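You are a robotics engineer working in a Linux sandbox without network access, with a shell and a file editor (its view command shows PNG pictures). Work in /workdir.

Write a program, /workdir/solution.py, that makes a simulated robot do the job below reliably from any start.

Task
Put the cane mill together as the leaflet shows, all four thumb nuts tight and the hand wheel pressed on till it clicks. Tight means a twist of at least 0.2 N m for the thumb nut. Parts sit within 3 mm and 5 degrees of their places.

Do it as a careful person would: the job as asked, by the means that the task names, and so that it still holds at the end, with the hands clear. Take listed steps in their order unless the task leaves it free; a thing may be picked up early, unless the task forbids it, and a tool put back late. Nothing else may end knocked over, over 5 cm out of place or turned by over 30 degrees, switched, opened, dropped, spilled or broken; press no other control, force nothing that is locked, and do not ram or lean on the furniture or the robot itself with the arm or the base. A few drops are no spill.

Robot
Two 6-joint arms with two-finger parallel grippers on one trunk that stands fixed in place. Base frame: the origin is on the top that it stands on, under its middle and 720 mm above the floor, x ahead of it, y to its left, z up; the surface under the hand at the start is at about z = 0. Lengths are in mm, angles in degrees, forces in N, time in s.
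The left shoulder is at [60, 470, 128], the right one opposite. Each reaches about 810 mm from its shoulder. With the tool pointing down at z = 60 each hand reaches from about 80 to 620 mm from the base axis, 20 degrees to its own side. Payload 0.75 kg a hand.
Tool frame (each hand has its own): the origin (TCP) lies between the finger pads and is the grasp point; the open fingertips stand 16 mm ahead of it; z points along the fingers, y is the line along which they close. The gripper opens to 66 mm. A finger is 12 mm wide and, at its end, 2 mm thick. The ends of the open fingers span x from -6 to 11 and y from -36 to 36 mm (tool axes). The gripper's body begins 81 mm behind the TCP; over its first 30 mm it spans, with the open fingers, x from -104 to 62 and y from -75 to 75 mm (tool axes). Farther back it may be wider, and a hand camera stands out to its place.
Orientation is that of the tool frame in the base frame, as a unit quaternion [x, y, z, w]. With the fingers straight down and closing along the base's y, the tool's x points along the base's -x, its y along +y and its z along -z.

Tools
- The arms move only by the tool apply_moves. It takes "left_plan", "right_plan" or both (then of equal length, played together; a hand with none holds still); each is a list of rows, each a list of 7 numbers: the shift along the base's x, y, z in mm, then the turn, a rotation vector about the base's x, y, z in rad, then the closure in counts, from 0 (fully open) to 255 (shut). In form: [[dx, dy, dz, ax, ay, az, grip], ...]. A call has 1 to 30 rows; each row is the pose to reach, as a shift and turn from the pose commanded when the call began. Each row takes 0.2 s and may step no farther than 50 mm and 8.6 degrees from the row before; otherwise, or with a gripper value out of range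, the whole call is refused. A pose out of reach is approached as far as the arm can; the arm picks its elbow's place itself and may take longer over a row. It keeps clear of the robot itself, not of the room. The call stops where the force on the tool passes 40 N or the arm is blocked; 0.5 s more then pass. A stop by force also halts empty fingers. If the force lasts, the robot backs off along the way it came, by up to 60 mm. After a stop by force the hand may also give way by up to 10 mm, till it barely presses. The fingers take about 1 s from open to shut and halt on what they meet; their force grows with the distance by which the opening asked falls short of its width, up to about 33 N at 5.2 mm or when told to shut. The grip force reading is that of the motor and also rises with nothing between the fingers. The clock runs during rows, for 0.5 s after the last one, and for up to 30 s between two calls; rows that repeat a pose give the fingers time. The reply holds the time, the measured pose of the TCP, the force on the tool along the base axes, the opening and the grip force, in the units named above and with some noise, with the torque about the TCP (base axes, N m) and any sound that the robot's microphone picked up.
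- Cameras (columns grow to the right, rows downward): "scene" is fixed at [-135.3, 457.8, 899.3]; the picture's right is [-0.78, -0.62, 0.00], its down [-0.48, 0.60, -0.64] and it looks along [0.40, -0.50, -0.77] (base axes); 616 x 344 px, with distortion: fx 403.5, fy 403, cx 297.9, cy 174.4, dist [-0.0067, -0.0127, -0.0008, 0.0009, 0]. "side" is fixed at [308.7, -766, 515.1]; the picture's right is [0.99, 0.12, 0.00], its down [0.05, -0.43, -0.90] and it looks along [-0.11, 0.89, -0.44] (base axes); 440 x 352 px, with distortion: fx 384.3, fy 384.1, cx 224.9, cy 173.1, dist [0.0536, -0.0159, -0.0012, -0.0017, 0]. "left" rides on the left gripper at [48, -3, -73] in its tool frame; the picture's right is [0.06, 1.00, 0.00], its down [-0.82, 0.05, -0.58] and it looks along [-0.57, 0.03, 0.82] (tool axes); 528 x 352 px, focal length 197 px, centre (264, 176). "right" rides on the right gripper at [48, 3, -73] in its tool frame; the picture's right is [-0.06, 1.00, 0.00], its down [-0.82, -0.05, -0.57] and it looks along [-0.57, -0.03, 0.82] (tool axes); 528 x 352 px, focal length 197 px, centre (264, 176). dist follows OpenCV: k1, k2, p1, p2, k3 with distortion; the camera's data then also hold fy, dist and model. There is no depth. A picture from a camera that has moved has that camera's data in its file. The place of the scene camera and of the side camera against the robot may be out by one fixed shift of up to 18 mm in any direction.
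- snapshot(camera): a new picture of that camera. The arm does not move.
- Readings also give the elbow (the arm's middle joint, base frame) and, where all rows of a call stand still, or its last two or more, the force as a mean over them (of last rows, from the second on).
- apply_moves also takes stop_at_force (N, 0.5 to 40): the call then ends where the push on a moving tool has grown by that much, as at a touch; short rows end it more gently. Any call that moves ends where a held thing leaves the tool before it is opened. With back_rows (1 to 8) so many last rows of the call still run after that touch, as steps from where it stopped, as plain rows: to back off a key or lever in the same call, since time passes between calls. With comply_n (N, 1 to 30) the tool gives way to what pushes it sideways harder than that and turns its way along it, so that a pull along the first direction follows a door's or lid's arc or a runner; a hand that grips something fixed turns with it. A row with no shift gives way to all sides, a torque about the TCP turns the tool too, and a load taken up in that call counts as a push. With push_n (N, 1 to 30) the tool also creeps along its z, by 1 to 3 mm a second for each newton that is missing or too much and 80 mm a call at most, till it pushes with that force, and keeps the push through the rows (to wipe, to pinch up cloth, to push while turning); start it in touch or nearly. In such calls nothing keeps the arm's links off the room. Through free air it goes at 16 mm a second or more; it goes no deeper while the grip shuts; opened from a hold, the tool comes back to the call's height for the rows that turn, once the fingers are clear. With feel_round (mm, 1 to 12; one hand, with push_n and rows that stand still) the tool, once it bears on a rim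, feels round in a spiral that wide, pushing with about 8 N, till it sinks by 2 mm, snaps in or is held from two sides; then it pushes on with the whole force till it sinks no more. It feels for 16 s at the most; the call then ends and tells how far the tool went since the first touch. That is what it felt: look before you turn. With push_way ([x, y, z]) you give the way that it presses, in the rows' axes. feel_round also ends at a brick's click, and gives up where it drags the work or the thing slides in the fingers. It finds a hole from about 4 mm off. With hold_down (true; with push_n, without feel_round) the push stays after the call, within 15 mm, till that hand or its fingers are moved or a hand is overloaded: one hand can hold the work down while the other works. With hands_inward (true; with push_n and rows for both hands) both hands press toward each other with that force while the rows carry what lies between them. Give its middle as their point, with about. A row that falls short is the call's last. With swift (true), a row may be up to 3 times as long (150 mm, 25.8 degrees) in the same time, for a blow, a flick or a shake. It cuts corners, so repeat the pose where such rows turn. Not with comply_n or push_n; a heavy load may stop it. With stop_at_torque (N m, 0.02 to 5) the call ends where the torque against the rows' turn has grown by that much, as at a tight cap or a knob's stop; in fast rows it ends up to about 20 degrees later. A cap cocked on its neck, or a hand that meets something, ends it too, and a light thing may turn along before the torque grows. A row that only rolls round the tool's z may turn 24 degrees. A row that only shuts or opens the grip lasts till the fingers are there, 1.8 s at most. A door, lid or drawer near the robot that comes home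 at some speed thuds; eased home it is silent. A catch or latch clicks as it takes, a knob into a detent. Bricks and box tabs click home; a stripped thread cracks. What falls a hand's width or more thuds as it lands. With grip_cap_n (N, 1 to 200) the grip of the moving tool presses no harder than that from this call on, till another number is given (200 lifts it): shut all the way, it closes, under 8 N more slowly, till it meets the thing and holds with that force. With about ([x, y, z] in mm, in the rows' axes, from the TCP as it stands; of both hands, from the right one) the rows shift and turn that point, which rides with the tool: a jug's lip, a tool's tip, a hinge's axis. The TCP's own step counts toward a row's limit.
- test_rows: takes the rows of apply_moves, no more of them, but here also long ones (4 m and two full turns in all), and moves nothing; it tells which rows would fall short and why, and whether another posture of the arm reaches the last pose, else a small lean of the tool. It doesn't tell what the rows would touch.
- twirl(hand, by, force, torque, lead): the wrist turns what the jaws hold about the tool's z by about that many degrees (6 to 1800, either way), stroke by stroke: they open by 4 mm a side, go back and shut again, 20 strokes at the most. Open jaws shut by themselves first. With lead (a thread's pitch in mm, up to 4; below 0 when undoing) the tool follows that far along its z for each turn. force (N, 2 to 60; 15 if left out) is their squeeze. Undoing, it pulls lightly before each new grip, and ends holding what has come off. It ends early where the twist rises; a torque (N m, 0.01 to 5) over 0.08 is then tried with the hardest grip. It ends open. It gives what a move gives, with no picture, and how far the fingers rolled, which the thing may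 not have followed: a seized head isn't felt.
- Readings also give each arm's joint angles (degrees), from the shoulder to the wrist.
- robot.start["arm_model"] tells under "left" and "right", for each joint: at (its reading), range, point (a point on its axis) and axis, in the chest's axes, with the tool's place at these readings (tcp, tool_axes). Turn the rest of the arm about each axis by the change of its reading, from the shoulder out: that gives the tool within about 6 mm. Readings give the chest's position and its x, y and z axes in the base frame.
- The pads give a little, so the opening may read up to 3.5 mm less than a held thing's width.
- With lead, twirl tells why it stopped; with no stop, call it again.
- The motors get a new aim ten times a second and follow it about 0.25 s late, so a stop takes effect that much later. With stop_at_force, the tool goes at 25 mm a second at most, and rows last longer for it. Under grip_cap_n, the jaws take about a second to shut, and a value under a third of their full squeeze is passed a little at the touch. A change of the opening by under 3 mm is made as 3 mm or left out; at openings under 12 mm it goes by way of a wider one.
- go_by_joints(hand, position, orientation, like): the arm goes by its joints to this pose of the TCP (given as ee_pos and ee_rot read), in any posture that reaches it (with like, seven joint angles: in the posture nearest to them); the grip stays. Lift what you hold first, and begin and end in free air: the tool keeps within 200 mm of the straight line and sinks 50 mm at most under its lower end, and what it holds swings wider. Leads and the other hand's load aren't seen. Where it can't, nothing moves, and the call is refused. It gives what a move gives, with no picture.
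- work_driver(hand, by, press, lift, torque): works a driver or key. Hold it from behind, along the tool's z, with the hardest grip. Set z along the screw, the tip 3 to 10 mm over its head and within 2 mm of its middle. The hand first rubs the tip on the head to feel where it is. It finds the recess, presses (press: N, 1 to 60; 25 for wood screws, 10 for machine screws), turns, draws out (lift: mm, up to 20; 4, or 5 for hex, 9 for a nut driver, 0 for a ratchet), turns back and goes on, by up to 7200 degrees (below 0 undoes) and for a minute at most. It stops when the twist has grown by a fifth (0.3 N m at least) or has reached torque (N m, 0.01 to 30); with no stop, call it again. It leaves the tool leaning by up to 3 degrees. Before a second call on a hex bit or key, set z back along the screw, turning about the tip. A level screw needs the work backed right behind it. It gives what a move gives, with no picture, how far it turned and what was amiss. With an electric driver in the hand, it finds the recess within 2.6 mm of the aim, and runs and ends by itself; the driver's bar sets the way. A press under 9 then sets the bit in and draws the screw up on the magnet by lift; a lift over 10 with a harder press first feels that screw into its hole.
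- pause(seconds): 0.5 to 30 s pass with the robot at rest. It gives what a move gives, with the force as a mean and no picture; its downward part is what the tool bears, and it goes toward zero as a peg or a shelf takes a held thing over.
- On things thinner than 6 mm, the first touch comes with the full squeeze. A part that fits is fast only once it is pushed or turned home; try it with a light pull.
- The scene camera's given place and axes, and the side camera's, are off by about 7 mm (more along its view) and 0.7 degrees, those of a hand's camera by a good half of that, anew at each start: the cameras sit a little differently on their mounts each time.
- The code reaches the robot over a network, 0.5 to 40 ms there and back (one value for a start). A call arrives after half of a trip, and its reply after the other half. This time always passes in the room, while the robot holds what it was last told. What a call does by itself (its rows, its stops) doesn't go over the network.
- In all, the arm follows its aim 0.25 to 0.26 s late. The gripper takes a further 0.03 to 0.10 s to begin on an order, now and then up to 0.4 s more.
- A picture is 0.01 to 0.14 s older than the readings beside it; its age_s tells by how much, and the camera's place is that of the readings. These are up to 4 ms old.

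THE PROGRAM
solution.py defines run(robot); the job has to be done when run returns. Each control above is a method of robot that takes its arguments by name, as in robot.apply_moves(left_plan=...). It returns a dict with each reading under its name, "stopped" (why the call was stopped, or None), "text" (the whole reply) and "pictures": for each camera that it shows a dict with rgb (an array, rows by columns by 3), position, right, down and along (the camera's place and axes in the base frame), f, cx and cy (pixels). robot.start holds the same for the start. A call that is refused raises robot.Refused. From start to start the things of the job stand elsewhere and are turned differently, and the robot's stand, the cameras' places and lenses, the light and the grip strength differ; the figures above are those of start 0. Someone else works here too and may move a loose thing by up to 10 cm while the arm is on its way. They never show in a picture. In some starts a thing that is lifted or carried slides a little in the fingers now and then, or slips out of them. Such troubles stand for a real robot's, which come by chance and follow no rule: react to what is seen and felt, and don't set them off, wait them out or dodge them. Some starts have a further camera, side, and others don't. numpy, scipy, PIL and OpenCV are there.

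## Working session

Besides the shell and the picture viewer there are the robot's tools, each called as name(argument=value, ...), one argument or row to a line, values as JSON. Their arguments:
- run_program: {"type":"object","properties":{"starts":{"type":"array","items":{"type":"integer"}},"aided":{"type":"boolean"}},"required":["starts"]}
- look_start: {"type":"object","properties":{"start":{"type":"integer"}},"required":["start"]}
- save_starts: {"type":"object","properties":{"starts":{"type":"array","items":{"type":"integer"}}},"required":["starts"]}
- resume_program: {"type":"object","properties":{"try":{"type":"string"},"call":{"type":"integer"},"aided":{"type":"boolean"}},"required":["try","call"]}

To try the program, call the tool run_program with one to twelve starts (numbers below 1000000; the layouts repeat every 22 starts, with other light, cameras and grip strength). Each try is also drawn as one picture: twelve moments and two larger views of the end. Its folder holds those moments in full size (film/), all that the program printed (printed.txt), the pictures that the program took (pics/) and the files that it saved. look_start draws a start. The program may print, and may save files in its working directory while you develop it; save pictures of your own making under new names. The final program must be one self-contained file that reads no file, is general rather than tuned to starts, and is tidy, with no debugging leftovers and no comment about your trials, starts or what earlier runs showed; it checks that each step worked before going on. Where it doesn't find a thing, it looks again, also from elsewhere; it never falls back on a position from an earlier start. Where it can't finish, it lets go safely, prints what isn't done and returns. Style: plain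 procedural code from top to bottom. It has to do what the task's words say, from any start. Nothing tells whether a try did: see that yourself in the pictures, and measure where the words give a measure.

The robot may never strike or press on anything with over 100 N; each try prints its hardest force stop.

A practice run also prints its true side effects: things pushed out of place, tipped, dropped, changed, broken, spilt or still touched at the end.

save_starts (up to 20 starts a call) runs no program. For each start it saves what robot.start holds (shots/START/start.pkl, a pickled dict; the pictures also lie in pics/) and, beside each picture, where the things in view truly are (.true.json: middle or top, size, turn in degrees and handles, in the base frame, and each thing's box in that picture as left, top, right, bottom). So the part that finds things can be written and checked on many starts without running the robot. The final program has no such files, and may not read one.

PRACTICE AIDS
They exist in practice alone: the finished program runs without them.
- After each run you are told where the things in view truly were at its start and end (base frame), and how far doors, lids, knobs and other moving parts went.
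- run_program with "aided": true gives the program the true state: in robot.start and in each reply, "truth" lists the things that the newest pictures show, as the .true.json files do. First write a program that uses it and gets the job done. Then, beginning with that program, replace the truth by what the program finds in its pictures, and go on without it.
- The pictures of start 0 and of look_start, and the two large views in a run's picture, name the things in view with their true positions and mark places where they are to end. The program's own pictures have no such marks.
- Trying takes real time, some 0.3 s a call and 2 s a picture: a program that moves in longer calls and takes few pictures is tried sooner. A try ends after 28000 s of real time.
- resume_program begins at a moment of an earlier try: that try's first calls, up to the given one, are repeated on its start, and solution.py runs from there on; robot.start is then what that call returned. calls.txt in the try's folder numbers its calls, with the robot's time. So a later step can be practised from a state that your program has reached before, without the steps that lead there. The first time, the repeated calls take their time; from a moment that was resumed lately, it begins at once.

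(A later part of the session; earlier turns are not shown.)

```bash
cd /workdir; cat src/d_belief.py src/e_vision.py src/f_look.py
```

```text
# ---------------------------------------------------------------- what is known
# Each unknown has six places in the filter's covariance. An arm has four unknowns: the offsets of
# its joints, the set of its base, the seat of its camera, and a slack that fades as it moves.
# A thing has one: its pose on its parent, which is the room (None), the frame or an arm.

world = SimpleNamespace(robot=None, reply=None, arms={}, things=[], frame=None, board=None, views=[], fixtures=[],
                        heard="", covariance=np.zeros((0, 0)), chance=np.random.default_rng(0))
SLACK = spread(0.8, 0.15)
PINCH = np.array([3.3, 0, 10])


def add_unknown(covariance):
    size = len(world.covariance)
    world.covariance = np.pad(world.covariance, (0, 6))
    world.covariance[size:, size:] = covariance
    return slice(size, size + 6)


def forget(slot, covariance):
    world.covariance[slot], world.covariance[:, slot] = 0, 0
    world.covariance[slot, slot] = covariance


def loosen(thing, covariance):
    world.covariance[thing.slot, thing.slot] += covariance


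def need(condition, trouble):
    if not condition:
        raise RuntimeError(trouble)


def tool_reading(reply, hand):
    return pose(reply[hand + "_ee_pos"], Rotation.from_quat(reply[hand + "_ee_rot"]).as_matrix())


def camera_reading(picture):
    u, _, v = np.linalg.svd(np.column_stack([picture["right"], picture["down"], picture["along"]]))
    return pose(picture["position"], u @ v)


def add_arm(hand, start):
    reading = tool_reading(start, hand)
    world.arms[hand] = SimpleNamespace(
        hand=hand, reading=reading, opening=start[hand + "_gripper_width"], grip=0,
        aimed=reading[:3, :3], lead=np.zeros(6),
        offsets=np.zeros(6), offsets_slot=add_unknown(np.diag(np.radians([1.0, 1.5, 2.0, 3.0, 3.0, 3.0]) ** 2)),
        base=pose(SHOULDER[hand]), base_slot=add_unknown(spread(3.0, 0.5)),
        slack=np.zeros(6), slack_slot=add_unknown(SLACK),
        mount=inverse(reading) @ camera_reading(start["pictures"][hand]), mount_slot=add_unknown(spread(4.0, 0.5)))


def add_thing(kind, at, covariance):
    thing = SimpleNamespace(kind=kind, shape=SHAPES[kind], parent=None, local=at, slot=add_unknown(covariance),
                            seen=None, lost=False)
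    world.things.append(thing)
    return thing


def is_arm(node):
    return hasattr(node, "hand")


def take_readings(reply):
    world.reply = reply
    for hand, arm in world.arms.items():
        reading = tool_reading(reply, hand)
        mm, degrees = apart(arm.reading, reading)
        kept = np.exp(-mm / 150 - degrees / 60)
        arm.reading, arm.opening, arm.slack = reading, reply[hand + "_gripper_width"], arm.slack * kept
        world.covariance[arm.slack_slot] *= kept
        world.covariance[:, arm.slack_slot] *= kept
        world.covariance[arm.slack_slot, arm.slack_slot] += (1 - kept ** 2) * SLACK


def true_chain(arm, joints):
    """As chain, with the arm's errors."""
    footing = arm.base @ pose(-SHOULDER[arm.hand])
    tool, points, axes = chain(arm.hand, joints + arm.offsets)
    return nudge(footing @ tool, arm.slack), place(footing, points), axes @ footing[:3, :3].T


def joints_now(arm):
    return joints_for(arm.hand, arm.reading)


def joints_at(arm, tools):
    """The joint readings at which the tool truly has this pose, or each of these."""
    tools = np.array(tools)
    tools[..., :3, 3] -= arm.slack[:3]
    tools[..., :3, :3] = turn(-arm.slack[3:]) @ tools[..., :3, :3]
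    return joints_for(arm.hand, pose(SHOULDER[arm.hand]) @ inverse(arm.base) @ tools) - arm.offsets


def where(node):
    """The true pose of a thing, or of an arm's tool."""
    if node is None:
        return np.eye(4)
    if is_arm(node):
        return true_chain(node, joints_now(node))[0]
    return where(node.parent) @ node.local


def attach(thing, parent, covariance):
    thing.local, thing.parent = inverse(where(parent)) @ where(thing), parent
    forget(thing.slot, covariance)


def lever(point, pivot, axes=np.eye(3)):
    """Carries a step about the pivot, given in these axes, over to the point."""
    return np.block([[axes, np.cross(axes.T, point - pivot).T], [np.zeros((3, 3)), axes]])


def square_in_grip(thing, mm, degrees):
    """The pads hold a thing square and midway between them; it may slide and turn along them by about so much."""
    ideal = inverse(thing.grip.at)
    free = lever(ideal[:3, 3], PINCH)[:, [0, 2, 3, 4]] * [mm, mm, thing.grip.skew[1, 2], np.radians(degrees)]
    if thing.kind not in ("pan", "block", "saddle"):
        free = np.column_stack([free, np.r_[0, 0, 0, np.radians(degrees) * ideal[:3, 2]]])
    weights = np.array([1, 1, 1, 30, 30, 30])
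    step = free @ np.linalg.lstsq(free * weights[:, None], gap(ideal, thing.local) * weights, rcond=None)[0]
    thing.local = nudge(ideal, step)
    tilt = lever(thing.local[:3, 3], PINCH)
    forget(thing.slot, free @ free.T + tilt @ spread(0.4, [0.3, 0.3, 0.7]) @ tilt.T)


def sway(node, point):
    """The step of a point that rides on the node, for a change in each unknown."""
    if node is None:
        return np.zeros((6, len(world.covariance)))
    if not is_arm(node):
        out = sway(node.parent, point)
        out[:, node.slot] = lever(point, where(node)[:3, 3], where(node.parent)[:3, :3])
        return out
    out = sway(None, point)
    tool, points, axes = true_chain(node, joints_now(node))
    out[:, node.offsets_slot] = np.vstack([np.cross(axes, point - points).T, axes.T])
    out[:, node.base_slot] = lever(point, node.base[:3, 3])
    out[:, node.slack_slot] = lever(point, tool[:3, 3])
    return out


def sway_seen(arm, node):
    """As sway, for the node's origin and as the arm's camera sees it."""
    point, tool = where(node)[:3, 3], where(arm)
    out = sway(node, point) - sway(arm, point)
    out[:, arm.mount_slot] = -lever(point, (tool @ arm.mount)[:3, 3], tool[:3, :3])
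    return out


def correct(change):
    for arm in world.arms.values():
        arm.offsets, arm.slack = arm.offsets + change[arm.offsets_slot], arm.slack + change[arm.slack_slot]
        arm.base, arm.mount = nudge(arm.base, change[arm.base_slot]), nudge(arm.mount, change[arm.mount_slot])
    for thing in world.things:
        thing.local = nudge(thing.local, change[thing.slot])


def fuse(arm, node, match):
    """Takes in that the arm's camera saw the node as the match tells."""
    in_camera, change = inverse(where(arm) @ arm.mount) @ match.unbiased, np.zeros(len(world.covariance))
    for _ in range(3):
        effect = sway_seen(arm, node)
        missed = gap(where(node), where(arm) @ arm.mount @ in_camera) + effect @ change
        linked = world.covariance @ effect.T
        gain = linked @ np.linalg.solve(np.eye(6) + match.weight @ effect @ linked, match.weight)
        correct(gain @ missed - change)
        change = gain @ missed
    world.covariance -= gain @ linked.T
    world.covariance = (world.covariance + world.covariance.T) / 2
# ---------------------------------------------------------------- matching shapes with pictures

def make_view(arm, picture):
    rgb = np.asarray(picture["rgb"])
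    lab = cv2.cvtColor(cv2.GaussianBlur(rgb.astype("f4"), (0, 0), 0.6) / 255, cv2.COLOR_RGB2Lab)
    weighted = lab * np.float32([1.0, 1.3, 1.3])
    view = SimpleNamespace(arm=arm, joints=joints_now(arm), at=where(arm) @ arm.mount,
                           focal=picture["f"], size=np.array(rgb.shape[1::-1]),
                           centre=np.array([picture["cx"], picture["cy"]]) - 0.5, rgb=rgb,
                           dx=cv2.Scharr(weighted, -1, 1, 0, scale=1 / 32),
                           dy=cv2.Scharr(weighted, -1, 0, 1, scale=1 / 32),
                           colours=colour_maps(lab), fingers=np.zeros(rgb.shape[:2], bool))
    view.edge_maps = edge_maps(view)
    return view


def colour_maps(lab):
    """For each material, how much each pixel looks like it. The wood in the picture sets the scale."""
    light = lab[..., 0]
    red, yellow = lab[..., 1] / (light + 16), lab[..., 2] / (light + 16)
    wood = yellow[(yellow > 0.15) & (yellow < 0.45) & (red > -0.05) & (red < 0.2) & (light > 40)]
    yellow = yellow / (np.median(wood) if len(wood) > 500 else 0.28)
    grey, glare = abs(red) < 0.09, 0.5 * (light > 96)
    maps = {"green": red < -0.17, "red": red > 0.27, "brass": np.maximum((yellow > 1.5) & (abs(red) < 0.25), glare),
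            "steel": grey & (yellow < 0.5) & (light > 22),
            "nylon": (grey & (light > 45)) * np.interp(yellow, [0.45, 0.6, 0.8, 0.9], [1, 0.4, 0.4, 0])}
    return {colour: values.astype("f2") for colour, values in maps.items()}


def silhouette(view, pieces, at):
    """The pixels that these convex pieces cover, and a few more around them."""
    mask = np.zeros(view.size[::-1], "u1")
    for points in pieces:
        points = place(at, points[place(inverse(view.at) @ at, points)[:, 2] > 4])
        if len(points):
            cv2.fillConvexPoly(mask, cv2.convexHull(project(view, points).round().astype("i4")), 1)
    return cv2.dilate(mask, np.ones((7, 7))) > 0


def edge_maps(view):
    """For eight directions, how near each pixel is to an edge across that direction."""
    maps = []
    for angle in np.arange(8) * np.pi / 8:
        cos, sin = np.float32(np.cos(angle)), np.float32(np.sin(angle))
        across = np.linalg.norm(cos * view.dx + sin * view.dy, axis=2)
        along = np.linalg.norm(cos * view.dy - sin * view.dx, axis=2)
        edge = np.maximum(across - 1.5 * along, 0) ** 2
        edge = cv2.GaussianBlur(cv2.dilate(edge / (edge + 9), np.ones((3, 3))), (0, 0), 1.6)
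        maps.append(edge - 0.7 * cv2.blur(edge, (31, 31)))
    return np.array(maps, "f2")


def project(view, points):
    seen = place(inverse(view.at), points)
    return seen[..., :2] / np.maximum(seen[..., 2:], 1) * view.focal + view.centre


def pixel_of(view, pixels):
    """Row and column indices for pixels, kept within the picture."""
    pixels = np.clip(pixels, 0, view.size - 1).round().astype(int)
    return pixels[..., 1], pixels[..., 0]


def edge_score(view, pixels, normals):
    """For each set of pixels, how well it lies on edges with these normals."""
    directions = np.round(np.arctan2(normals[:, 1], normals[:, 0]) * 8 / np.pi).astype(int) % 8
    return view.edge_maps[(directions, *pixel_of(view, pixels))].mean(axis=-1, dtype="f4")


def in_sight(view, points, blinds):
    """Which points are in the picture and behind neither the fingers nor one of the (shape, pose) blinds."""
    pixels = project(view, points)
    free = ((pixels > 3) & (pixels < view.size - 4)).all(axis=1) & ~view.fingers[pixel_of(view, pixels)]
    free &= (points - view.at[:3, 3]) @ view.at[:3, 2] > 15
    for shape, at in blinds:
        if free.any():
            free[free] = ~shadowed(shape, at, view.at[:3, 3], points[free])
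    return free


def edges_in_sight(view, shape, at, blinds):
    """The shape's visible edge points, in its own axes, and their edges' normals in the picture."""
    points, tangents, radii = shape.edges[:, :3], shape.edges[:, 3:6], shape.edges[:, 6:]
    sight = place(inverse(at), view.at[:3, 3]) - points
    square = sight - tangents * (sight * tangents).sum(axis=1, keepdims=True)
    sine = np.minimum(abs(radii) / (np.linalg.norm(square, axis=1, keepdims=True) + 1e-9), 1)
    points = points + radii * np.sqrt(1 - sine ** 2) * np.cross(tangents, unit(square)) + abs(radii) * sine * unit(square)
    keep = in_sight(view, place(at, points), [(shape, at)] + blinds) & (abs((unit(sight) * tangents).sum(axis=1)) < 0.96)
    keep[keep] = ~shadowed(shape, at, view.at[:3, 3], place(at, points[keep] + 9 * unit(sight[keep])), 0.4)
    run = unit(project(view, place(at, points[keep] + tangents[keep])) - project(view, place(at, points[keep])))
    return points[keep], run[:, ::-1] * [-1, 1]


def slopes(view, at, points, normals):
    """How far each point moves along its normal in the picture, for a step of the pose."""
    seen = place(inverse(view.at) @ at, points)
    pull = np.column_stack([normals, -(normals * seen[:, :2]).sum(axis=1) / seen[:, 2]]) * view.focal / seen[:, 2:]
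    pull = pull @ view.at[:3, :3].T
    return np.hstack([pull, np.cross(points @ at[:3, :3].T, pull)])


def edges_across(view, pixels, normals, reach):
    """Offsets and strengths of the picture's edges along each normal."""
    offsets, runs = np.arange(-reach, reach + 0.1, 0.5), normals[:, ::-1] * [1, -1]
    spots = (pixels[:, None] + offsets[:, None] * normals[:, None]).astype("f4")
    dx, dy = [sum(cv2.remap(image, spots + np.float32(side * runs[:, None]), None, cv2.INTER_LINEAR)
                  for side in (-1, 0, 1)) / 3 for image in (view.dx, view.dy)]
    across = np.linalg.norm(dx * normals[:, None, :1] + dy * normals[:, None, 1:], axis=2)
    along = np.linalg.norm(dx * runs[:, None, :1] + dy * runs[:, None, 1:], axis=2)
    before, here, after = across[:, :-2], across[:, 1:-1], across[:, 2:]
    peak = (here > before) & (here >= after) & (along[:, 1:-1] < 0.6 * here)
    offsets = offsets[1:-1] + peak * 0.25 * (before - after) / np.minimum(before - 2 * here + after, -1e-6)
    return offsets, peak * here ** 2 / (here ** 2 + 2.0 ** 2) * (1 + here / 40)


def refine(view, shape, at, blinds, expected, covariance, blur):
    """Draws the shape onto the nearest edges, from a blur of that many pixels down to a sharp match."""
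    prior = np.linalg.inv(covariance)
    for width in (blur, 1.0):
        points, normals = edges_in_sight(view, shape, at, blinds)
        if len(points) < 10:
            return SimpleNamespace(at=at, count=0, quality=0.0, merit=0.0)
        pixels = project(view, place(at, points))
        offsets, strengths = edges_across(view, pixels, normals, np.ceil(2.5 * width))
        for sigma in np.geomspace(width, max(0.7, width / 3), 7):
            misses = offsets - ((project(view, place(at, points)) - pixels) * normals).sum(axis=1, keepdims=True)
            shares = strengths * np.exp(-0.5 * (misses / sigma) ** 2)
            support = shares.sum(axis=1)
            misses, trust = (shares * misses).sum(axis=1) / (support + 1e-9), support / (support + 0.25)
            slope = slopes(view, at, points, normals)
            weighted = slope.T * trust / max(sigma, 0.7) ** 2 * 40 / (40 + 0.3 * len(points))
            weight, pull = weighted @ slope, weighted @ misses
            at = nudge(at, np.linalg.solve(weight + prior, 1.4 * pull + prior @ gap(at, expected)))
    strayed = gap(expected, at)
    unbiased = nudge(at, np.linalg.solve(weight + 1e-3 * prior, prior @ strayed))
    return SimpleNamespace(at=at, unbiased=unbiased, weight=weight, count=len(points), quality=trust.mean(),
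                           merit=(trust - 0.3).sum() - 0.3 * strayed @ prior @ strayed)


def match_shape(view, shape, expected, covariance, blinds):
    """The best match of a shape that is near the expected pose, as near as the covariance tells."""
    points, normals = edges_in_sight(view, shape, expected, blinds)
    if len(points) < 10:
        return SimpleNamespace(at=expected, count=0, quality=0.0, merit=0.0)
    slope = slopes(view, expected, points, normals)
    doubt = np.sqrt(((slope @ covariance) * slope).sum(axis=1).mean())
    starts = [expected]
    if doubt > 1.5:
        some = slice(None, None, 1 + len(points) // 200)
        steps = world.chance.multivariate_normal(np.zeros(6), 1.5 * covariance, int(min(40 * doubt ** 2, 4000)))
        moved = (points[some] @ expected[:3, :3].T) @ turn(steps[:, 3:]).transpose(0, 2, 1)
        pixels = project(view, moved + (expected[:3, 3] + steps[:, :3])[:, None])
        scores = edge_score(view, pixels, normals[some])
        for _ in range(2 if doubt < 4 else 5):
            best = scores.argmax()
            starts.append(nudge(expected, steps[best]))
            scores[np.linalg.norm(pixels - pixels[best], axis=2).mean(axis=1) < 3] = -1
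    blur = np.clip(doubt, 1.2, 3.0)
    return max((refine(view, shape, at, blinds, expected, covariance, blur) for at in starts), key=lambda m: m.merit)
# ---------------------------------------------------------------- looking and searching

RESTS = {kind: [np.eye(4)] for kind in COLOURS}
RESTS["short roller"] = RESTS["long roller"] = [spin(X, -90)]
YAWS = {"nut": [0], "wheel": range(0, 360, 12), "short roller": range(0, 360, 6), "long roller": range(0, 360, 6)}


def blinds_for(node, arm):
    """All that may hide the node from the arm's camera, as (shape, pose) pairs."""
    others = [other for other in world.arms.values() if other is not arm]
    return ([(thing.shape, where(thing)) for thing in world.things if thing is not node and thing is not world.board]
            + [(gripper_shape(round(other.opening)), where(other)) for other in others])


def colour_share(view, kind, at, blinds):
    """How much of what shows of a thing at that pose has the thing's colour."""
    points = place(at, SHAPES[kind].core)
    points = points[in_sight(view, points, blinds)]
    if kind not in COLOURS or len(points) < 5:
        return 1.0
    return view.colours[COLOURS[kind]][pixel_of(view, project(view, points))].mean(dtype="f4")


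def match_known(view, arm, node, shape, blinds):
    effect = sway_seen(arm, node)
    return match_shape(view, shape, where(node), effect @ world.covariance @ effect.T + spread(0.3, 0.1), blinds)


def sight(view, arm, thing):
    """The match of a thing in the view; its seen is None where too little shows to tell."""
    blinds = blinds_for(thing, arm)
    match = match_known(view, arm, thing, thing.shape, blinds)
    match.seen = None
    if match.count >= min(18 if thing.parent is arm else 40, 0.35 * len(thing.shape.edges)):
        coloured = thing.parent is arm or colour_share(view, thing.kind, match.at, blinds) > 0.25
        match.seen = bool(match.quality > (0.64 if not coloured else 0.36 if "roller" in thing.kind else 0.48))
    return match


def sight_shifted(view, arm, thing):
    """As sight, for a thing that may have slid a little; what is known of it is loosened only if that helps."""
    match, before = sight(view, arm, thing), (thing.local, world.covariance.copy())
    if match.seen is not None and match.quality < 0.62:
        if thing.parent is arm:
            square_in_grip(thing, 6.0, 12.0)
        else:
            loosen(thing, resting_doubt(thing.kind, 7, 5))
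        wider = sight(view, arm, thing)
        if wider.seen and wider.quality > match.quality + 0.07:
            return wider
        thing.local, world.covariance = before
    return match


def look(arm, *watched):
    """Takes a picture and brings the places of all things in it up to date.

    The frame, what is held and the watched things are also sought round their places.
    Afterwards each thing's seen is True, False if it isn't where it should be, or None if it can't be told.
    """
    view = make_view(arm, world.robot.snapshot(camera=arm.hand)["pictures"][arm.hand])
    if arm.opening > 60:
        match = match_known(view, arm, arm, finger_outline(arm.opening), [])
        if match.quality > 0.55:
            fuse(arm, arm, match)
    view.at = where(arm) @ arm.mount
    fingers = finger_solids(arm.opening, -1) + finger_solids(arm.opening, 1)
    view.fingers = silhouette(view, [points for _, points in fingers], where(arm))
    for thing in world.things:
        thing.seen = None
        if thing.kind not in ("frame", "board") and apart(view.at, where(thing))[0] > 380:
            continue
        if thing.parent is arm:
            square_in_grip(thing, 2.0, 3.0)
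        may_slide = thing.parent is arm or any(thing is other for other in (world.frame, *watched))
        match = thing.match = (sight_shifted if may_slide else sight)(view, arm, thing)
        thing.seen = match.seen
        if thing.seen:
            match.weight *= 0.08 if "roller" in thing.kind else 1.0
            fuse(arm, thing, match)
            view.at = where(arm) @ arm.mount
    world.views = world.views[-11:] + [view]
    return view


def floor_under(points):
    """The height of the table, the board or the frame's base under each point."""
    heights = np.zeros(len(points)) if world.board else np.full(len(points), BOARD_TOP)
    for thing, top in ((world.board, BOARD_TOP), (world.frame, BOARD_TOP + BASE_TOP)):
        if thing:
            heights[(abs(place(inverse(where(thing)), points)[:, :2]) < thing.shape.high[:2]).all(axis=1)] = top
    return heights


def painted(views, maps, points):
    """The mean of the views' maps where they show the points."""
    total, weights = 0.0, 1e-6
    for view, values in zip(views, maps):
        pixels = project(view, points)
        index = pixel_of(view, pixels)
        weight = ((pixels > 0) & (pixels < view.size - 1)).all(axis=-1) & ~view.fingers[index]
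        weight = weight / ((points - view.at[:3, 3]) ** 2).sum(axis=-1)
        total, weights = total + weight * values[index], weights + weight
    return total / weights


def best_views(views, shape, at, blinds):
    """The views that show a shape at that pose, the nearest and most complete first."""
    shown = [in_sight(view, place(at, shape.core), blinds).mean() for view in views]
    order = np.argsort([-share ** 2 / apart(view.at, at)[0] for share, view in zip(shown, views)])
    return [views[index] for index in order if shown[index] > 0.3]


def colour_patches(kind, views, maps, most):
    """Patches of floor, as arrays of spots, over which the views show the colour of this kind."""
    grid = np.stack(np.meshgrid(np.arange(30, 420, 3.0), np.arange(-420, 420, 3.0), [0.0]), axis=-1)[:, :, 0]
    spots, radius = grid.reshape(-1, 3), SHAPES[kind].radius
    spots[:, 2] = floor_under(spots)
    blobs = painted(views, [values ** 2 for values in maps], grid + (40 if kind == "block" else 15) * Z)
    for foot, size in ((SHOULDER["left"], 135), (SHOULDER["right"], 135), (np.zeros(3), 60)):
        blobs[np.linalg.norm((grid - foot)[..., :2], axis=-1) < size] = 0
    blobs = cv2.GaussianBlur(blobs, (0, 0), min(radius / 9, 8)).ravel()
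    least, patches = max(0.5, 1.8 * blobs.max()) / most, []
    while blobs.max() > least and len(patches) < most:
        distances = np.linalg.norm((spots - spots[blobs.argmax()])[:, :2], axis=1)
        patches.append(spots[distances < 0.45 * radius + 10])
        blobs[distances < 0.6 * radius + 10] = 0
    return patches


def likely_poses(kind, views, known, blinds, most):
    """Resting poses at which a thing of this kind would cover its colour and lie on edges, the best first."""
    shape, colour = SHAPES[kind], COLOURS[kind]
    maps = [view.colours[colour].copy() for view in views]
    for (view, values), thing in itertools.product(zip(views, maps), known):
        if COLOURS.get(thing.kind) == colour or {COLOURS.get(thing.kind), colour} == {"steel", "nylon"}:
            values[silhouette(view, thing.shape.pieces, where(thing))] = 0
    found = []
    for spots, rest in itertools.product(colour_patches(kind, views, maps, most), RESTS[kind]):
        middle, lying = np.median(spots, axis=0), shift(0, 0, -place(rest, shape.skin)[:, 2].min()) @ rest
        near = best_views(views, shape, pose(middle) @ lying, blinds)[:2]
        for yaw in YAWS.get(kind, range(-90, 90, 6)) if near else ():
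            at, scores = spin(Z, yaw) @ lying, 0.0
            for view in near:
                points, normals = edges_in_sight(view, shape, pose(middle) @ at, [])
                some = slice(None, None, 1 + len(points) // 90)
                if len(points) >= 10:
                    pixels = project(view, spots[:, None] + place(at, points[some]))
                    scores = scores + edge_score(view, pixels, normals[some]) / len(near)
            top = np.argsort(-scores * np.ones(len(spots)))[:8]
            shares = painted(views, maps, spots[top, None] + place(at, shape.core)).mean(axis=1)
            found += [(np.broadcast_to(scores, len(spots))[index] * min(share, 0.5), pose(spots[index]) @ at)
                      for index, share in zip(top, shares) if share > 0.2]
    chosen = []
    for _, at in sorted(found, key=lambda pair: -pair[0])[:300]:
        if all(np.linalg.norm(place(at, shape.core) - place(other, shape.core), axis=1).mean() > 9 for other in chosen):
            chosen.append(at)
    return chosen[:most]


def search(kind, views, known, most=6, doubt=spread([3, 3, 2], [1, 1, 5])):
    """The best place for a thing of this kind that none of the known things takes, or None."""
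    shape, blinds = SHAPES[kind], [(thing.shape, where(thing)) for thing in known if thing.kind != "board"]
    best = None
    for at in likely_poses(kind, views, known, blinds, most):
        covariance, matches = doubt, []
        for view in best_views(views, shape, at, blinds)[:3]:
            match = match_shape(view, shape, at, covariance + spread(1.0, 0.3), blinds)
            if match.count:
                matches.append(match)
                at, covariance = match.at, np.linalg.inv(np.linalg.inv(covariance) + 0.05 * match.weight)
        if matches and all(room_between((shape, shift(0, 0, 3) @ at), blind, 0.0) > -1.9 for blind in blinds):
            quality = np.average([match.quality for match in matches], weights=[match.count for match in matches])
            if quality > (0.42 if "roller" in kind else 0.52) and (best is None or quality > best.quality):
                best = SimpleNamespace(at=at, quality=quality, match=matches[0])
    return best


def settled(kind, at):
    """The pose laid flat, in the nearest way that this kind of thing rests."""
    ups = [rest[2, :3] for rest in RESTS[kind]]
    up = Z - at[2, 2] * at[:3, 2] if "roller" in kind else at[:3, :3] @ max(ups, key=lambda up: up @ at[2, :3])
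    at = nudge(at, np.r_[0, 0, 0, np.cross(unit(up), Z)])
    if "roller" not in kind:
        at[2, 3] += floor_under(at[None, :3, 3])[0] - place(at, SHAPES[kind].skin)[:, 2].min()
    return at


def resting_doubt(kind, mm, degrees):
    return spread([mm, mm, 1.5], [1.0, 1.0, degrees]) if "roller" in kind else spread([mm, mm, 0.2], [0.1, 0.1, degrees])
```

```bash
cd /workdir; cat src/g_move.py src/h_plan.py src/i_find.py
```

```text
# ---------------------------------------------------------------- moving

FOREARM_SHAPE = make_shape([rod(34, -FOREARM, 20)])
TABLE = make_shape([box((-200, 800), 800, -8, 0)])
TRUNK = make_shape([rod(52, 0, 62), rod(36, 62, 100), prism(circle(28, 100), circle(28, 500, -150))])
LEAFLET = make_shape([box((378, 600), (-260, 300), 0, 205),
                      prism(oblong((382, 600), (-225, 265), 200), oblong((478, 600), (-225, 265), 470))])
CRADLE = make_shape([box(23, 20, 0, 12)])


def arm_bodies(arm, joints, opening):
    """The gripper and the forearm as (shape, pose) pairs."""
    tool, points, axes = true_chain(arm, joints)
    forearm = pose(points[3], np.column_stack([np.cross(axes[4], axes[3]), axes[4], axes[3]]))
    return [(gripper_shape(round(opening)), tool), (FOREARM_SHAPE, forearm)]


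def held_by(arm):
    return [thing for thing in world.things if thing.parent is arm]


def obstacles(arm=None, but=None):
    """What stands in the way, as (shape, pose) pairs; for an arm, the other arm too."""
    bodies = [(shape, np.eye(4)) for shape in (TABLE, TRUNK, LEAFLET)] + world.fixtures
    bodies += [(thing.shape, where(thing)) for thing in world.things if thing is not but and not is_arm(thing.parent)]
    for other in world.arms.values():
        if arm is not None and other is not arm:
            bodies += arm_bodies(other, joints_now(other), other.opening)
    return bodies


def rooms(bodies, others, enough):
    """The free distance from the bodies to each of the others, up to enough."""
    out = np.full(len(others), float(enough))
    middles = np.array([place(at, shape.middle) for shape, at in others])
    radii = np.array([shape.radius for shape, _ in others])
    for shape, at in bodies:
        within = place(inverse(at), middles)
        outside = np.linalg.norm(within - np.clip(within, shape.low, shape.high), axis=1)
        for index in np.flatnonzero(outside < radii + enough):
            out[index] = room_between((shape, at), others[index], out[index])
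    return out


def call(name, **arguments):
    """Calls a control of the robot. A stop that wasn't asked for is a trouble."""
    reply = getattr(world.robot, name)(**arguments)
    take_readings(reply)
    world.heard += reply["text"].partition("heard:")[2].partition("\n")[0]
    moved = [arm for hand, arm in world.arms.items() if hand + "_plan" in arguments or hand == arguments.get("hand")]
    stopped = reply["stopped"] or ("a pose is out of reach" if "out of reach" in reply["text"] else "")
    for arm in moved:
        if stopped or name == "go_by_joints":
            arm.aimed, arm.lead = arm.reading[:3, :3], np.zeros(6)
        for thing in held_by(arm):
            if arm.grip == 255 and ("left the tool" in stopped or arm.opening < 0.3 * thing.grip.width):
                attach(thing, None, spread(10, 10))
                thing.lost = True
                need(False, f"the {thing.kind} slipped out of the fingers")
    need(not stopped or "asked" in stopped, stopped)
    return reply


def friction_play(arm):
    """How far each joint's aim has to lead before the joint follows."""
    reach = np.linalg.norm((arm.reading[:3, 3] - SHOULDER[arm.hand])[:2])
    return np.radians([0.3, reach / 600, 0.2 + reach / 1200, 0.05, 0.17, 0.25])


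def follow(arm, path, lead=1.0, **options):
    """Plays joint angles from the present ones on, leading the friction by that share of it."""
    play, before, leads = lead * friction_play(arm), joints_now(arm), [arm.lead]
    for change in np.diff(path, axis=0):
        leads.append(np.clip(leads[-1] + 10 * change, -play, play))
    aim = pose(chain(arm.hand, path[0] + arm.lead)[0][:3, 3], arm.aimed)
    sag = joints_for(arm.hand, aim) - path[0] - arm.lead
    aims = [aim] + [chain(arm.hand, joints)[0] for joints in np.clip(path + sag + leads, -JOINT_LIMITS, JOINT_LIMITS)[1:]]
    for first in range(0, len(aims) - 1, 30):
        rows = [[*gap(aims[first], later), arm.grip] for later in aims[first + 1:first + 31]]
        if call("apply_moves", **{arm.hand + "_plan": rows}, **options)["stopped"]:
            return
        arm.aimed = aims[first + len(rows)][:3, :3]
    moved = joints_now(arm) - before
    arm.lead = np.clip(leads[-1] + (3 * moved if "push_n" in options else path[-1] - path[0] - moved), -play, play)


def aim_afresh(arm):
    """Commands the present pose outright, so that the rows that follow start from a known one."""
    call("go_by_joints", hand=arm.hand, position=arm.reading[:3, 3].tolist(), like=world.reply[arm.hand + "_joint angles"],
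         orientation=Rotation.from_matrix(arm.reading[:3, :3]).as_quat().tolist())


def roll(arm, degrees, advance=0.0, pace=20.0, **options):
    """Turns the last joint alone, pace degrees a row, and advances along its axis. Tells whether it went all the way."""
    axis, count = arm.aimed[:, 2], 1 + int(abs(degrees) / pace)
    rows = [[*(share * advance * axis), *(share * np.radians(degrees) * axis), arm.grip]
            for share in np.arange(1, count + 1) / count]
    stopped = call("apply_moves", **{arm.hand + "_plan": rows}, **options)["stopped"]
    if not stopped:
        arm.aimed = turn(np.radians(degrees) * axis) @ arm.aimed
        arm.lead[5] = np.sign(degrees) * friction_play(arm)[5]
    return not stopped


def glide(arm, goal, pace=12.0, dwell=0, **options):
    """Moves the tool straight to a pose, pace mm a row, and dwells there for so many rows."""
    start = where(arm)
    mm, degrees = apart(start, goal)
    shares = np.r_[np.linspace(0, 1, 2 + int(max(mm / pace, degrees / 4))), np.ones(dwell)]
    follow(arm, joints_at(arm, [nudge(start, share * gap(start, goal)) for share in shares]), **options)


def home_in(arm, goal, mm, degrees=1.5, tries=8, point=(0, 0, 0)):
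    """Repeats what is left of the way, as the soft joints stop short, until a point of the tool is there."""
    for _ in range(tries):
        off = np.linalg.norm(place(where(arm), point) - place(goal, point))
        if off < mm and apart(where(arm), goal)[1] < degrees:
            return True
        glide(arm, goal)
        need(np.linalg.norm(force_on(arm)) < 26, "the hand meets something")
    return False


def as_read(arm, way):
    """A true direction at the tool, as the arm's readings have it."""
    return unit(chain(arm.hand, joints_at(arm, pose(20 * way) @ where(arm)))[0][:3, 3] - arm.reading[:3, 3])


def press(arm, goal, way, force, dwell=0):
    """Glides to the goal while pushing that way with that force."""
    glide(arm, goal, dwell=dwell, push_n=force, push_way=as_read(arm, way).tolist())


def force_on(arm):
    return np.array(world.reply[arm.hand + "_wrist_force"])


def bear(*pushes):
    """For each (arm, force) pair, shifts the arm's aim a little, so that it pushes more nearly with that force."""
    call("apply_moves", **{arm.hand + "_plan": [[*(0.3 * (force + force_on(arm))), 0, 0, 0, arm.grip]]
                           for arm, force in pushes})


def retreat(arm, away):
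    """Backs the tool off in a straight line, with care at first, and no farther than it reaches."""
    start, length = where(arm), np.linalg.norm(away)
    for mm in [mm for mm in (7, 18, 45, 80, 120, 160) if mm < length] + [length]:
        goal = pose(mm * unit(away)) @ start
        if joints_at(arm, goal)[2] > np.radians(25):
            glide(arm, goal)


def set_opening(arm, opening):
    arm.grip = 255 if opening == 0 else int(np.clip((66 - opening) / 0.257, 0, 255))
    follow(arm, np.array([joints_now(arm)] * 2), lead=0.2)


def joint_path(arm, corners):
    """Joint angles along straight runs between the corners, eased at both ends, one for each row."""
    fine = np.vstack([np.linspace(a, b, 12)[:-1] for a, b in zip(corners, corners[1:])] + corners[-1:])
    tools = [chain(arm.hand, joints)[0] for joints in fine]
    rows = np.cumsum([0] + [np.max(np.array(apart(a, b)) / [28, 6.5]) + 1e-6 for a, b in zip(tools, tools[1:])])
    shares = np.linspace(0, 1, int(1.25 * rows[-1]) + 3)
    marks = rows[-1] * (shares - 0.2 * np.sin(2 * np.pi * shares) / (2 * np.pi))
    return np.column_stack([np.interp(marks, rows, angles) for angles in fine.T])


def detours(start, end):
    """Lists of corners from start to end: straight, then with the arm raised, then at random."""
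    raised, begun = np.radians([0, -1, 0, 0, 1, 0]), start + 0.04 * (end - start)
    yield [start, end]
    for first, last in sorted(itertools.product((0, 8, 16, 28), repeat=2), key=sum)[1:]:
        yield [start, begun + first * raised, end + last * raised, end]
    for _ in range(400):
        scatter = np.radians(world.chance.normal(0, [8, 12, 12, 5, 12, 30], (2, 6)))
        yield [start, begun + 12 * raised + scatter[0], end + 12 * raised + scatter[1], end]


def travel(arm, goal, margin=22.0):
    """Takes the tool, and what it holds, to a pose along a path with room around it."""
    others, loads = obstacles(arm), held_by(arm)

    def room(joints):
        bodies = arm_bodies(arm, joints, arm.opening)
        tool = bodies[0][1]
        off_shoulder = min(np.linalg.norm((tool[:3, 3] - SHOULDER[arm.hand])[:2]) - 165, margin)
        return np.r_[rooms(bodies + [(load.shape, tool @ load.local) for load in loads], others, margin), off_shoulder]

    start, end = joints_now(arm), joints_at(arm, goal)
    needed = np.minimum(room(start), room(end)) - 3
    for corners in detours(start, end):
        if any(np.isinf(strain(arm.hand, corner)) for corner in corners[1:-1]):
            continue
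        path = joint_path(arm, corners)
        order = world.chance.permutation(2 * len(path) - 1)
        if all((room((path[index // 2] + path[(index + 1) // 2]) / 2) >= needed).all() for index in order):
            return follow(arm, path)
    raise RuntimeError(f"the {arm.hand} hand finds no free path")


def rest_pose(arm):
    return shift(210, SIDE[arm.hand] * 380, 230) @ DOWN


def park(arm):
    if apart(where(arm), rest_pose(arm))[0] > 40:
        travel(arm, rest_pose(arm))


def use(arm):
    """Gets the other arm out of the way."""
    for other in world.arms.values():
        if other is not arm:
            park(other)
# ---------------------------------------------------------------- choosing grips

ABOVE = 50.0


def grips_at(points, facings, leans, width, pinch=PINCH):
    """Tool poses in a part's axes that pinch it at the points; the first point and no lean cost least."""
    return [SimpleNamespace(at=pose(point) @ facing @ spin(Y, lean) @ inverse(pose(pinch)), width=width,
                            opening=width + 20, skew=np.eye(4),
                            cost=(lean / 22) ** 2 + np.linalg.norm(np.subtract(point, points[0])) / 25)
            for point, facing, lean in itertools.product(points, facings, leans)]


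def skewed(grips):
    """The grips, also begun wide open and to one side, or tipped sideways; the shutting fingers right the part."""
    return [SimpleNamespace(at=grip.at, width=grip.width, opening=66 if side else grip.opening,
                            cost=grip.cost + 5 * abs(side) + 7 * abs(tip),
                            skew=pose(PINCH) @ spin(X, 10 * tip) @ pose(side * (27 - grip.width / 2) * Y - PINCH))
            for grip, side, tip in itertools.product(grips, (0, -1, 1), (0, -1, 1))]


def from_above(every, first=0):
    return [spin(Z, yaw) @ DOWN for yaw in range(first, 360, every)]


def along_bar(z, farthest=20):
    return [(x, 0, z) for x in sorted(range(-farthest, farthest + 1, 10), key=abs)]


LEANS = range(-32, 33, 8)
ROLLER_GRIPS = grips_at([(0, 0, z) for z in (5, -3, 12, -11)], [spin(Z, yaw) @ spin(Y, 90) @ spin(Z, flip)
                        for yaw in range(0, 360, 9) for flip in (0, 180)], (-20, -10, -5, 0, 5, 10, 20), 37.8,
                        PINCH + 1.5 * Z)
GRIPS = {
    "pan": [grip for x, y in itertools.product((-57.3, 57.3), (0, -9, 9))
            for grip in grips_at([(x, y, 17.5)], from_above(180, 90), (-5, 0, 5), 1.5)],
    "short roller": ROLLER_GRIPS,
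    "long roller": ROLLER_GRIPS,
    "block": grips_at(along_bar(31), from_above(180), LEANS, 16),
    "saddle": grips_at(along_bar(16), from_above(180), LEANS, 16),
    "cover": grips_at([(0, 0, 12.5)], from_above(30), LEANS, 16.7),
    "nut": grips_at([(0, 0, 10.5)], from_above(20), LEANS, 25.7),
    "wheel": grips_at([(0, 0, 19)], from_above(18), (0,), 27.8),
}
# Grips that only serve to get a part out of a tight spot.
STEEP_LEANS = range(-56, 57, 8)
SPARE_GRIPS = {
    "pan": [grip for x, y in itertools.product((0, -20, 20, -40, 40), (-28.7, 28.7))
            for grip in grips_at([(x, y, 17.5)], from_above(180), (-30, -15, 0, 15, 30), 1.5)],
    "block": grips_at(along_bar(31, 30), from_above(180), STEEP_LEANS, 16),
    "saddle": skewed(grips_at(along_bar(16, 30), from_above(180), STEEP_LEANS, 16)),
    "cover": skewed(GRIPS["cover"]),
    "nut": skewed(grips_at([(0, 0, 13)], from_above(12), STEEP_LEANS, 25.7)),
    "wheel": grips_at([(0, 0, 19)], from_above(18), (-24, -12, 12, 24), 27.8),
}


def strain_along(arm, tools, away):
    """The strain of reaching each of the tool poses from that far away."""
    tilt = np.degrees(np.arccos(np.clip(-tools[..., 2, 2], -1, 1))) if away[2] > 1 else 0
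    return sum(strain(arm.hand, joints_at(arm, at)) for at in (tools, pose(away) @ tools)) / 2 + (tilt / 30) ** 2


def clearances(arm, tool, away, opening, others):
    """How close the arm comes to each of the others on that way to a pose, up to 12 mm."""
    free = np.full(len(others), 12.0)
    for share in (0, 0.2, 0.5, 1):
        if free.min() > -2:
            bodies = arm_bodies(arm, joints_at(arm, pose(share * away) @ tool), opening)
            free = np.minimum(free, rooms(bodies, others, 12))
    return free


def crowding(arm, tool, away, opening, others):
    """A cost for small clearances; infinite if the arm would touch."""
    free = clearances(arm, tool, away, opening, others)
    return np.inf if free.min() < 1 else ((12 - free) ** 2).sum() / 30


def lifting_costs(starts, grips):
    """The cost of each hand, grip and start, before obstacles are counted."""
    tools = np.array(starts) @ np.array([grip.at @ grip.skew for grip in grips])[:, None]
    return np.array([strain_along(arm, tools, ABOVE * Z) + [[grip.cost] for grip in grips] for arm in world.arms.values()])


def placing_costs(goals, grips, away):
    """The same for each hand, grip and goal."""
    tools = np.array(goals) @ np.array([grip.at for grip in grips])[:, None]
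    return np.array([strain_along(arm, tools, away) for arm in world.arms.values()])


def cheapest(costs):
    """The indices of the finite costs, the lowest first."""
    return zip(*np.unravel_index(np.argsort(costs, axis=None)[:np.isfinite(costs).sum()], costs.shape))


def plan_carry(thing, start, goals, grips, away):
    """The best hand, grip and goal for taking the thing from start to a goal, or None."""
    costs, others = lifting_costs([start], grips) + placing_costs(goals, grips, away), obstacles(but=thing)
    best, lifting = None, {}
    for count, (hand, which, goal) in enumerate(cheapest(costs)):
        arm, grip, cost = world.arms[HANDS[hand]], grips[which], costs[hand, which, goal]
        if count > (150 if best else 1500) or best and cost >= best.cost - 0.3:
            break
        if (hand, which) not in lifting:
            lifting[hand, which] = crowding(arm, start @ grip.at @ grip.skew, ABOVE * Z, grip.opening,
                                            others + [(thing.shape, start)])
        cost += lifting[hand, which]
        if cost < (best.cost if best else np.inf):
            cost += crowding(arm, goals[goal] @ grip.at, away, grip.width + 6, others)
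        if cost < (best.cost if best else np.inf):
            best = SimpleNamespace(arm=arm, grip=grip, goal=goals[goal], cost=cost)
    return best


def with_room(grips, costs, crowded):
    """The cheapest few of the grips that aren't too crowded."""
    found = {}
    for hand, which, spot in cheapest(costs):
        if len(found) < 120 and which not in found and np.isfinite(crowded(world.arms[HANDS[hand]], grips[which], spot)):
            found[which] = grips[which]
    return list(found.values())


def free_spots(thing):
    """Resting poses on the board that have room around them."""
    board, others = where(world.board), obstacles(but=thing)
    lying = RESTS[thing.kind][0].copy()
    lying[2, 3] = -place(lying, thing.shape.skin)[:, 2].min()
    yaws = [0] if thing.kind == "nut" else range(0, 180, 45)
    spots = [board @ shift(x, y, 0) @ spin(Z, yaw) @ lying
             for x in range(-90, 91, 20) for y in range(-240, 241, 20) for yaw in yaws if abs(y) > 100 or x < -30]
    return [spot for spot in spots if rooms([(thing.shape, shift(0, 0, 8) @ spot)], others, 7.5).min() > 7]


def plan_stopover(thing, goals, away):
    """A plan for putting the thing down on the board at a spot from which it can go to a goal, or None."""
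    start, grips, spots = where(thing), GRIPS[thing.kind], free_spots(thing)
    all_grips, others, everything = grips + SPARE_GRIPS.get(thing.kind, []), obstacles(but=thing), obstacles()
    firsts = with_room(all_grips, lifting_costs([start], all_grips), lambda arm, grip, _: crowding(
        arm, start @ grip.at @ grip.skew, ABOVE * Z, grip.opening, everything))
    seconds = with_room(grips, placing_costs(goals, grips, away), lambda arm, grip, goal: crowding(
        arm, goals[goal] @ grip.at, away, grip.width + 6, others))
    if not (firsts and seconds and spots):
        return None
    costs = ((lifting_costs([start], firsts) + placing_costs(spots, firsts, ABOVE * Z)).min(axis=(0, 1))
             + (lifting_costs(spots, seconds) + placing_costs(goals, seconds, away).min(axis=2, keepdims=True)).min(axis=(0, 1))
             + [apart(spot, start)[0] / 400 for spot in spots])
    best = None
    for count, (index,) in enumerate(cheapest(costs)):
        if best and (count > 25 or costs[index] >= best.cost - 1):
            break
        first = plan_carry(thing, start, [spots[index]], firsts, ABOVE * Z)
        second = first and plan_carry(thing, spots[index], goals, seconds, away)
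        if second and (best is None or first.cost + second.cost < best.cost):
            best, first.cost = first, first.cost + second.cost
    return best
# ---------------------------------------------------------------- finding the parts

KIT = ("wheel", "cover", "saddle", "saddle", "nut", "nut", "nut", "nut", "pan", "short roller", "short roller",
       "block", "block")
VIEWPOINTS = ((200, 170, 230, -65, 10), (290, 170, 210, -120, 5), (230, 270, 140, -85, 0),
              (185, 240, 150, 0, -14), (210, 190, 150, 80, -5), (190, 90, 225, -15, -14))


def viewpoint(arm, x, y, z, yaw, pitch):
    side = SIDE[arm.hand]
    return shift(x, side * y, z) @ spin(Z, side * yaw) @ spin(Y, -pitch) @ DOWN


def find_frame(arm, view):
    found = search("frame", [view], [], doubt=spread([8, 8, 10], [3, 3, 7]))
    if found:
        world.frame = add_thing("frame", settled("frame", found.at), resting_doubt("frame", 30, 10))
        fuse(arm, world.frame, found.match)
        world.board = add_thing("board", where(world.frame) @ shift(-45, 0, 0), spread([8, 8, 0.05], [0.02, 0.02, 1.5]))


def look_around(scatter):
    """Each hand looks over its half of the board, from the viewpoints or scattered about them."""
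    for arm in world.arms.values():
        use(arm)
        set_opening(arm, 66)
        for spot in VIEWPOINTS:
            tool = viewpoint(arm, *(spot + scatter * world.chance.uniform([-25, -10, 0, -30, -5], [10, 40, 25, 30, 5])))
            if np.isfinite(strain(arm.hand, joints_at(arm, tool)) + crowding(arm, tool, Z, 66, obstacles(arm))):
                travel(arm, tool)
                view = look(arm)
                if world.frame is None:
                    find_frame(arm, view)


def look_over(point, count, sought=None):
    """Looks down at a point from that many sides, or until the sought thing is seen."""
    tools = np.array([grip.at for height in (130, 180, 230)
                      for grip in grips_at([point], from_above(30), (-15, 0, 15), 66, (0, 0, height))])
    arms, others = list(world.arms.values()), obstacles()
    costs = np.array([strain_along(arm, tools, 10 * Z) for arm in arms]) + tools[:, 2, 3] / 50
    while count and np.isfinite(costs.min()):
        hand, index = np.unravel_index(costs.argmin(), costs.shape)
        costs[hand, index] = np.inf
        if crowding(arms[hand], tools[index], 10 * Z, 66, others) == 0:
            use(arms[hand])
            travel(arms[hand], tools[index])
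            set_opening(arms[hand], 66)
            look(arms[hand])
            costs += 3 * np.maximum(tools[:, :3, 0] @ tools[index, :3, 0], 0) + 2 * (np.arange(2) != hand)[:, None]
            count = 0 if sought and sought.seen else count - 1


def fresh(views):
    """The views, with their places worked out from what is now known of the arms."""
    for view in views:
        view.at = true_chain(view.arm, view.joints)[0] @ view.arm.mount
    return views


def locate(kind):
    """The resting pose of a thing of this kind that isn't known yet. Looks again until it shows."""
    for scatter in (0.5, 1, 1, None):
        found = search(kind, fresh(world.views), world.things) or search(kind, world.views, world.things, 20)
        if found:
            return settled(kind, found.at)
        need(scatter, f"the {kind} is nowhere to be seen")
        look_around(scatter)


def find_again(thing):
    point = where(thing)[:3, 3] * [1, 1, 0] + BOARD_TOP * Z
    gone = [other for other in world.things if other is thing or other.parent is thing]
    world.things, world.views = [other for other in world.things if all(other is not one for one in gone)], []
    look_over(point, 2)
    thing.parent, thing.local, thing.lost = None, locate(thing.kind), False
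    forget(thing.slot, resting_doubt(thing.kind, 3, 3))
    world.things = gone + world.things if thing is world.frame else world.things + gone


def survey():
    """Finds the frame and the parts that aren't known yet, and tells the long roller from the short one."""
    for scatter in (0, 1, 1):
        if world.frame is None:
            look_around(scatter)
    need(world.frame, "the frame is nowhere to be seen")
    for kind in KIT[len(world.things) - 2:]:
        add_thing(kind, locate(kind), resting_doubt(kind, 2, 2))
    rollers = [thing for thing in world.things if thing.kind == "short roller"]
    steel = [view.colours["steel"] for view in world.views]
    longer = max(rollers, key=lambda roller: painted(
        world.views, steel, place(where(roller), np.outer(range(-76, -55, 2), Z))).mean())
    longer.kind, longer.shape = "long roller", SHAPES["long roller"]
    for roller in rollers:
        world.fixtures.append((CRADLE, pose([*where(roller)[:2, 3], BOARD_TOP], where(world.board)[:3, :3])))
```

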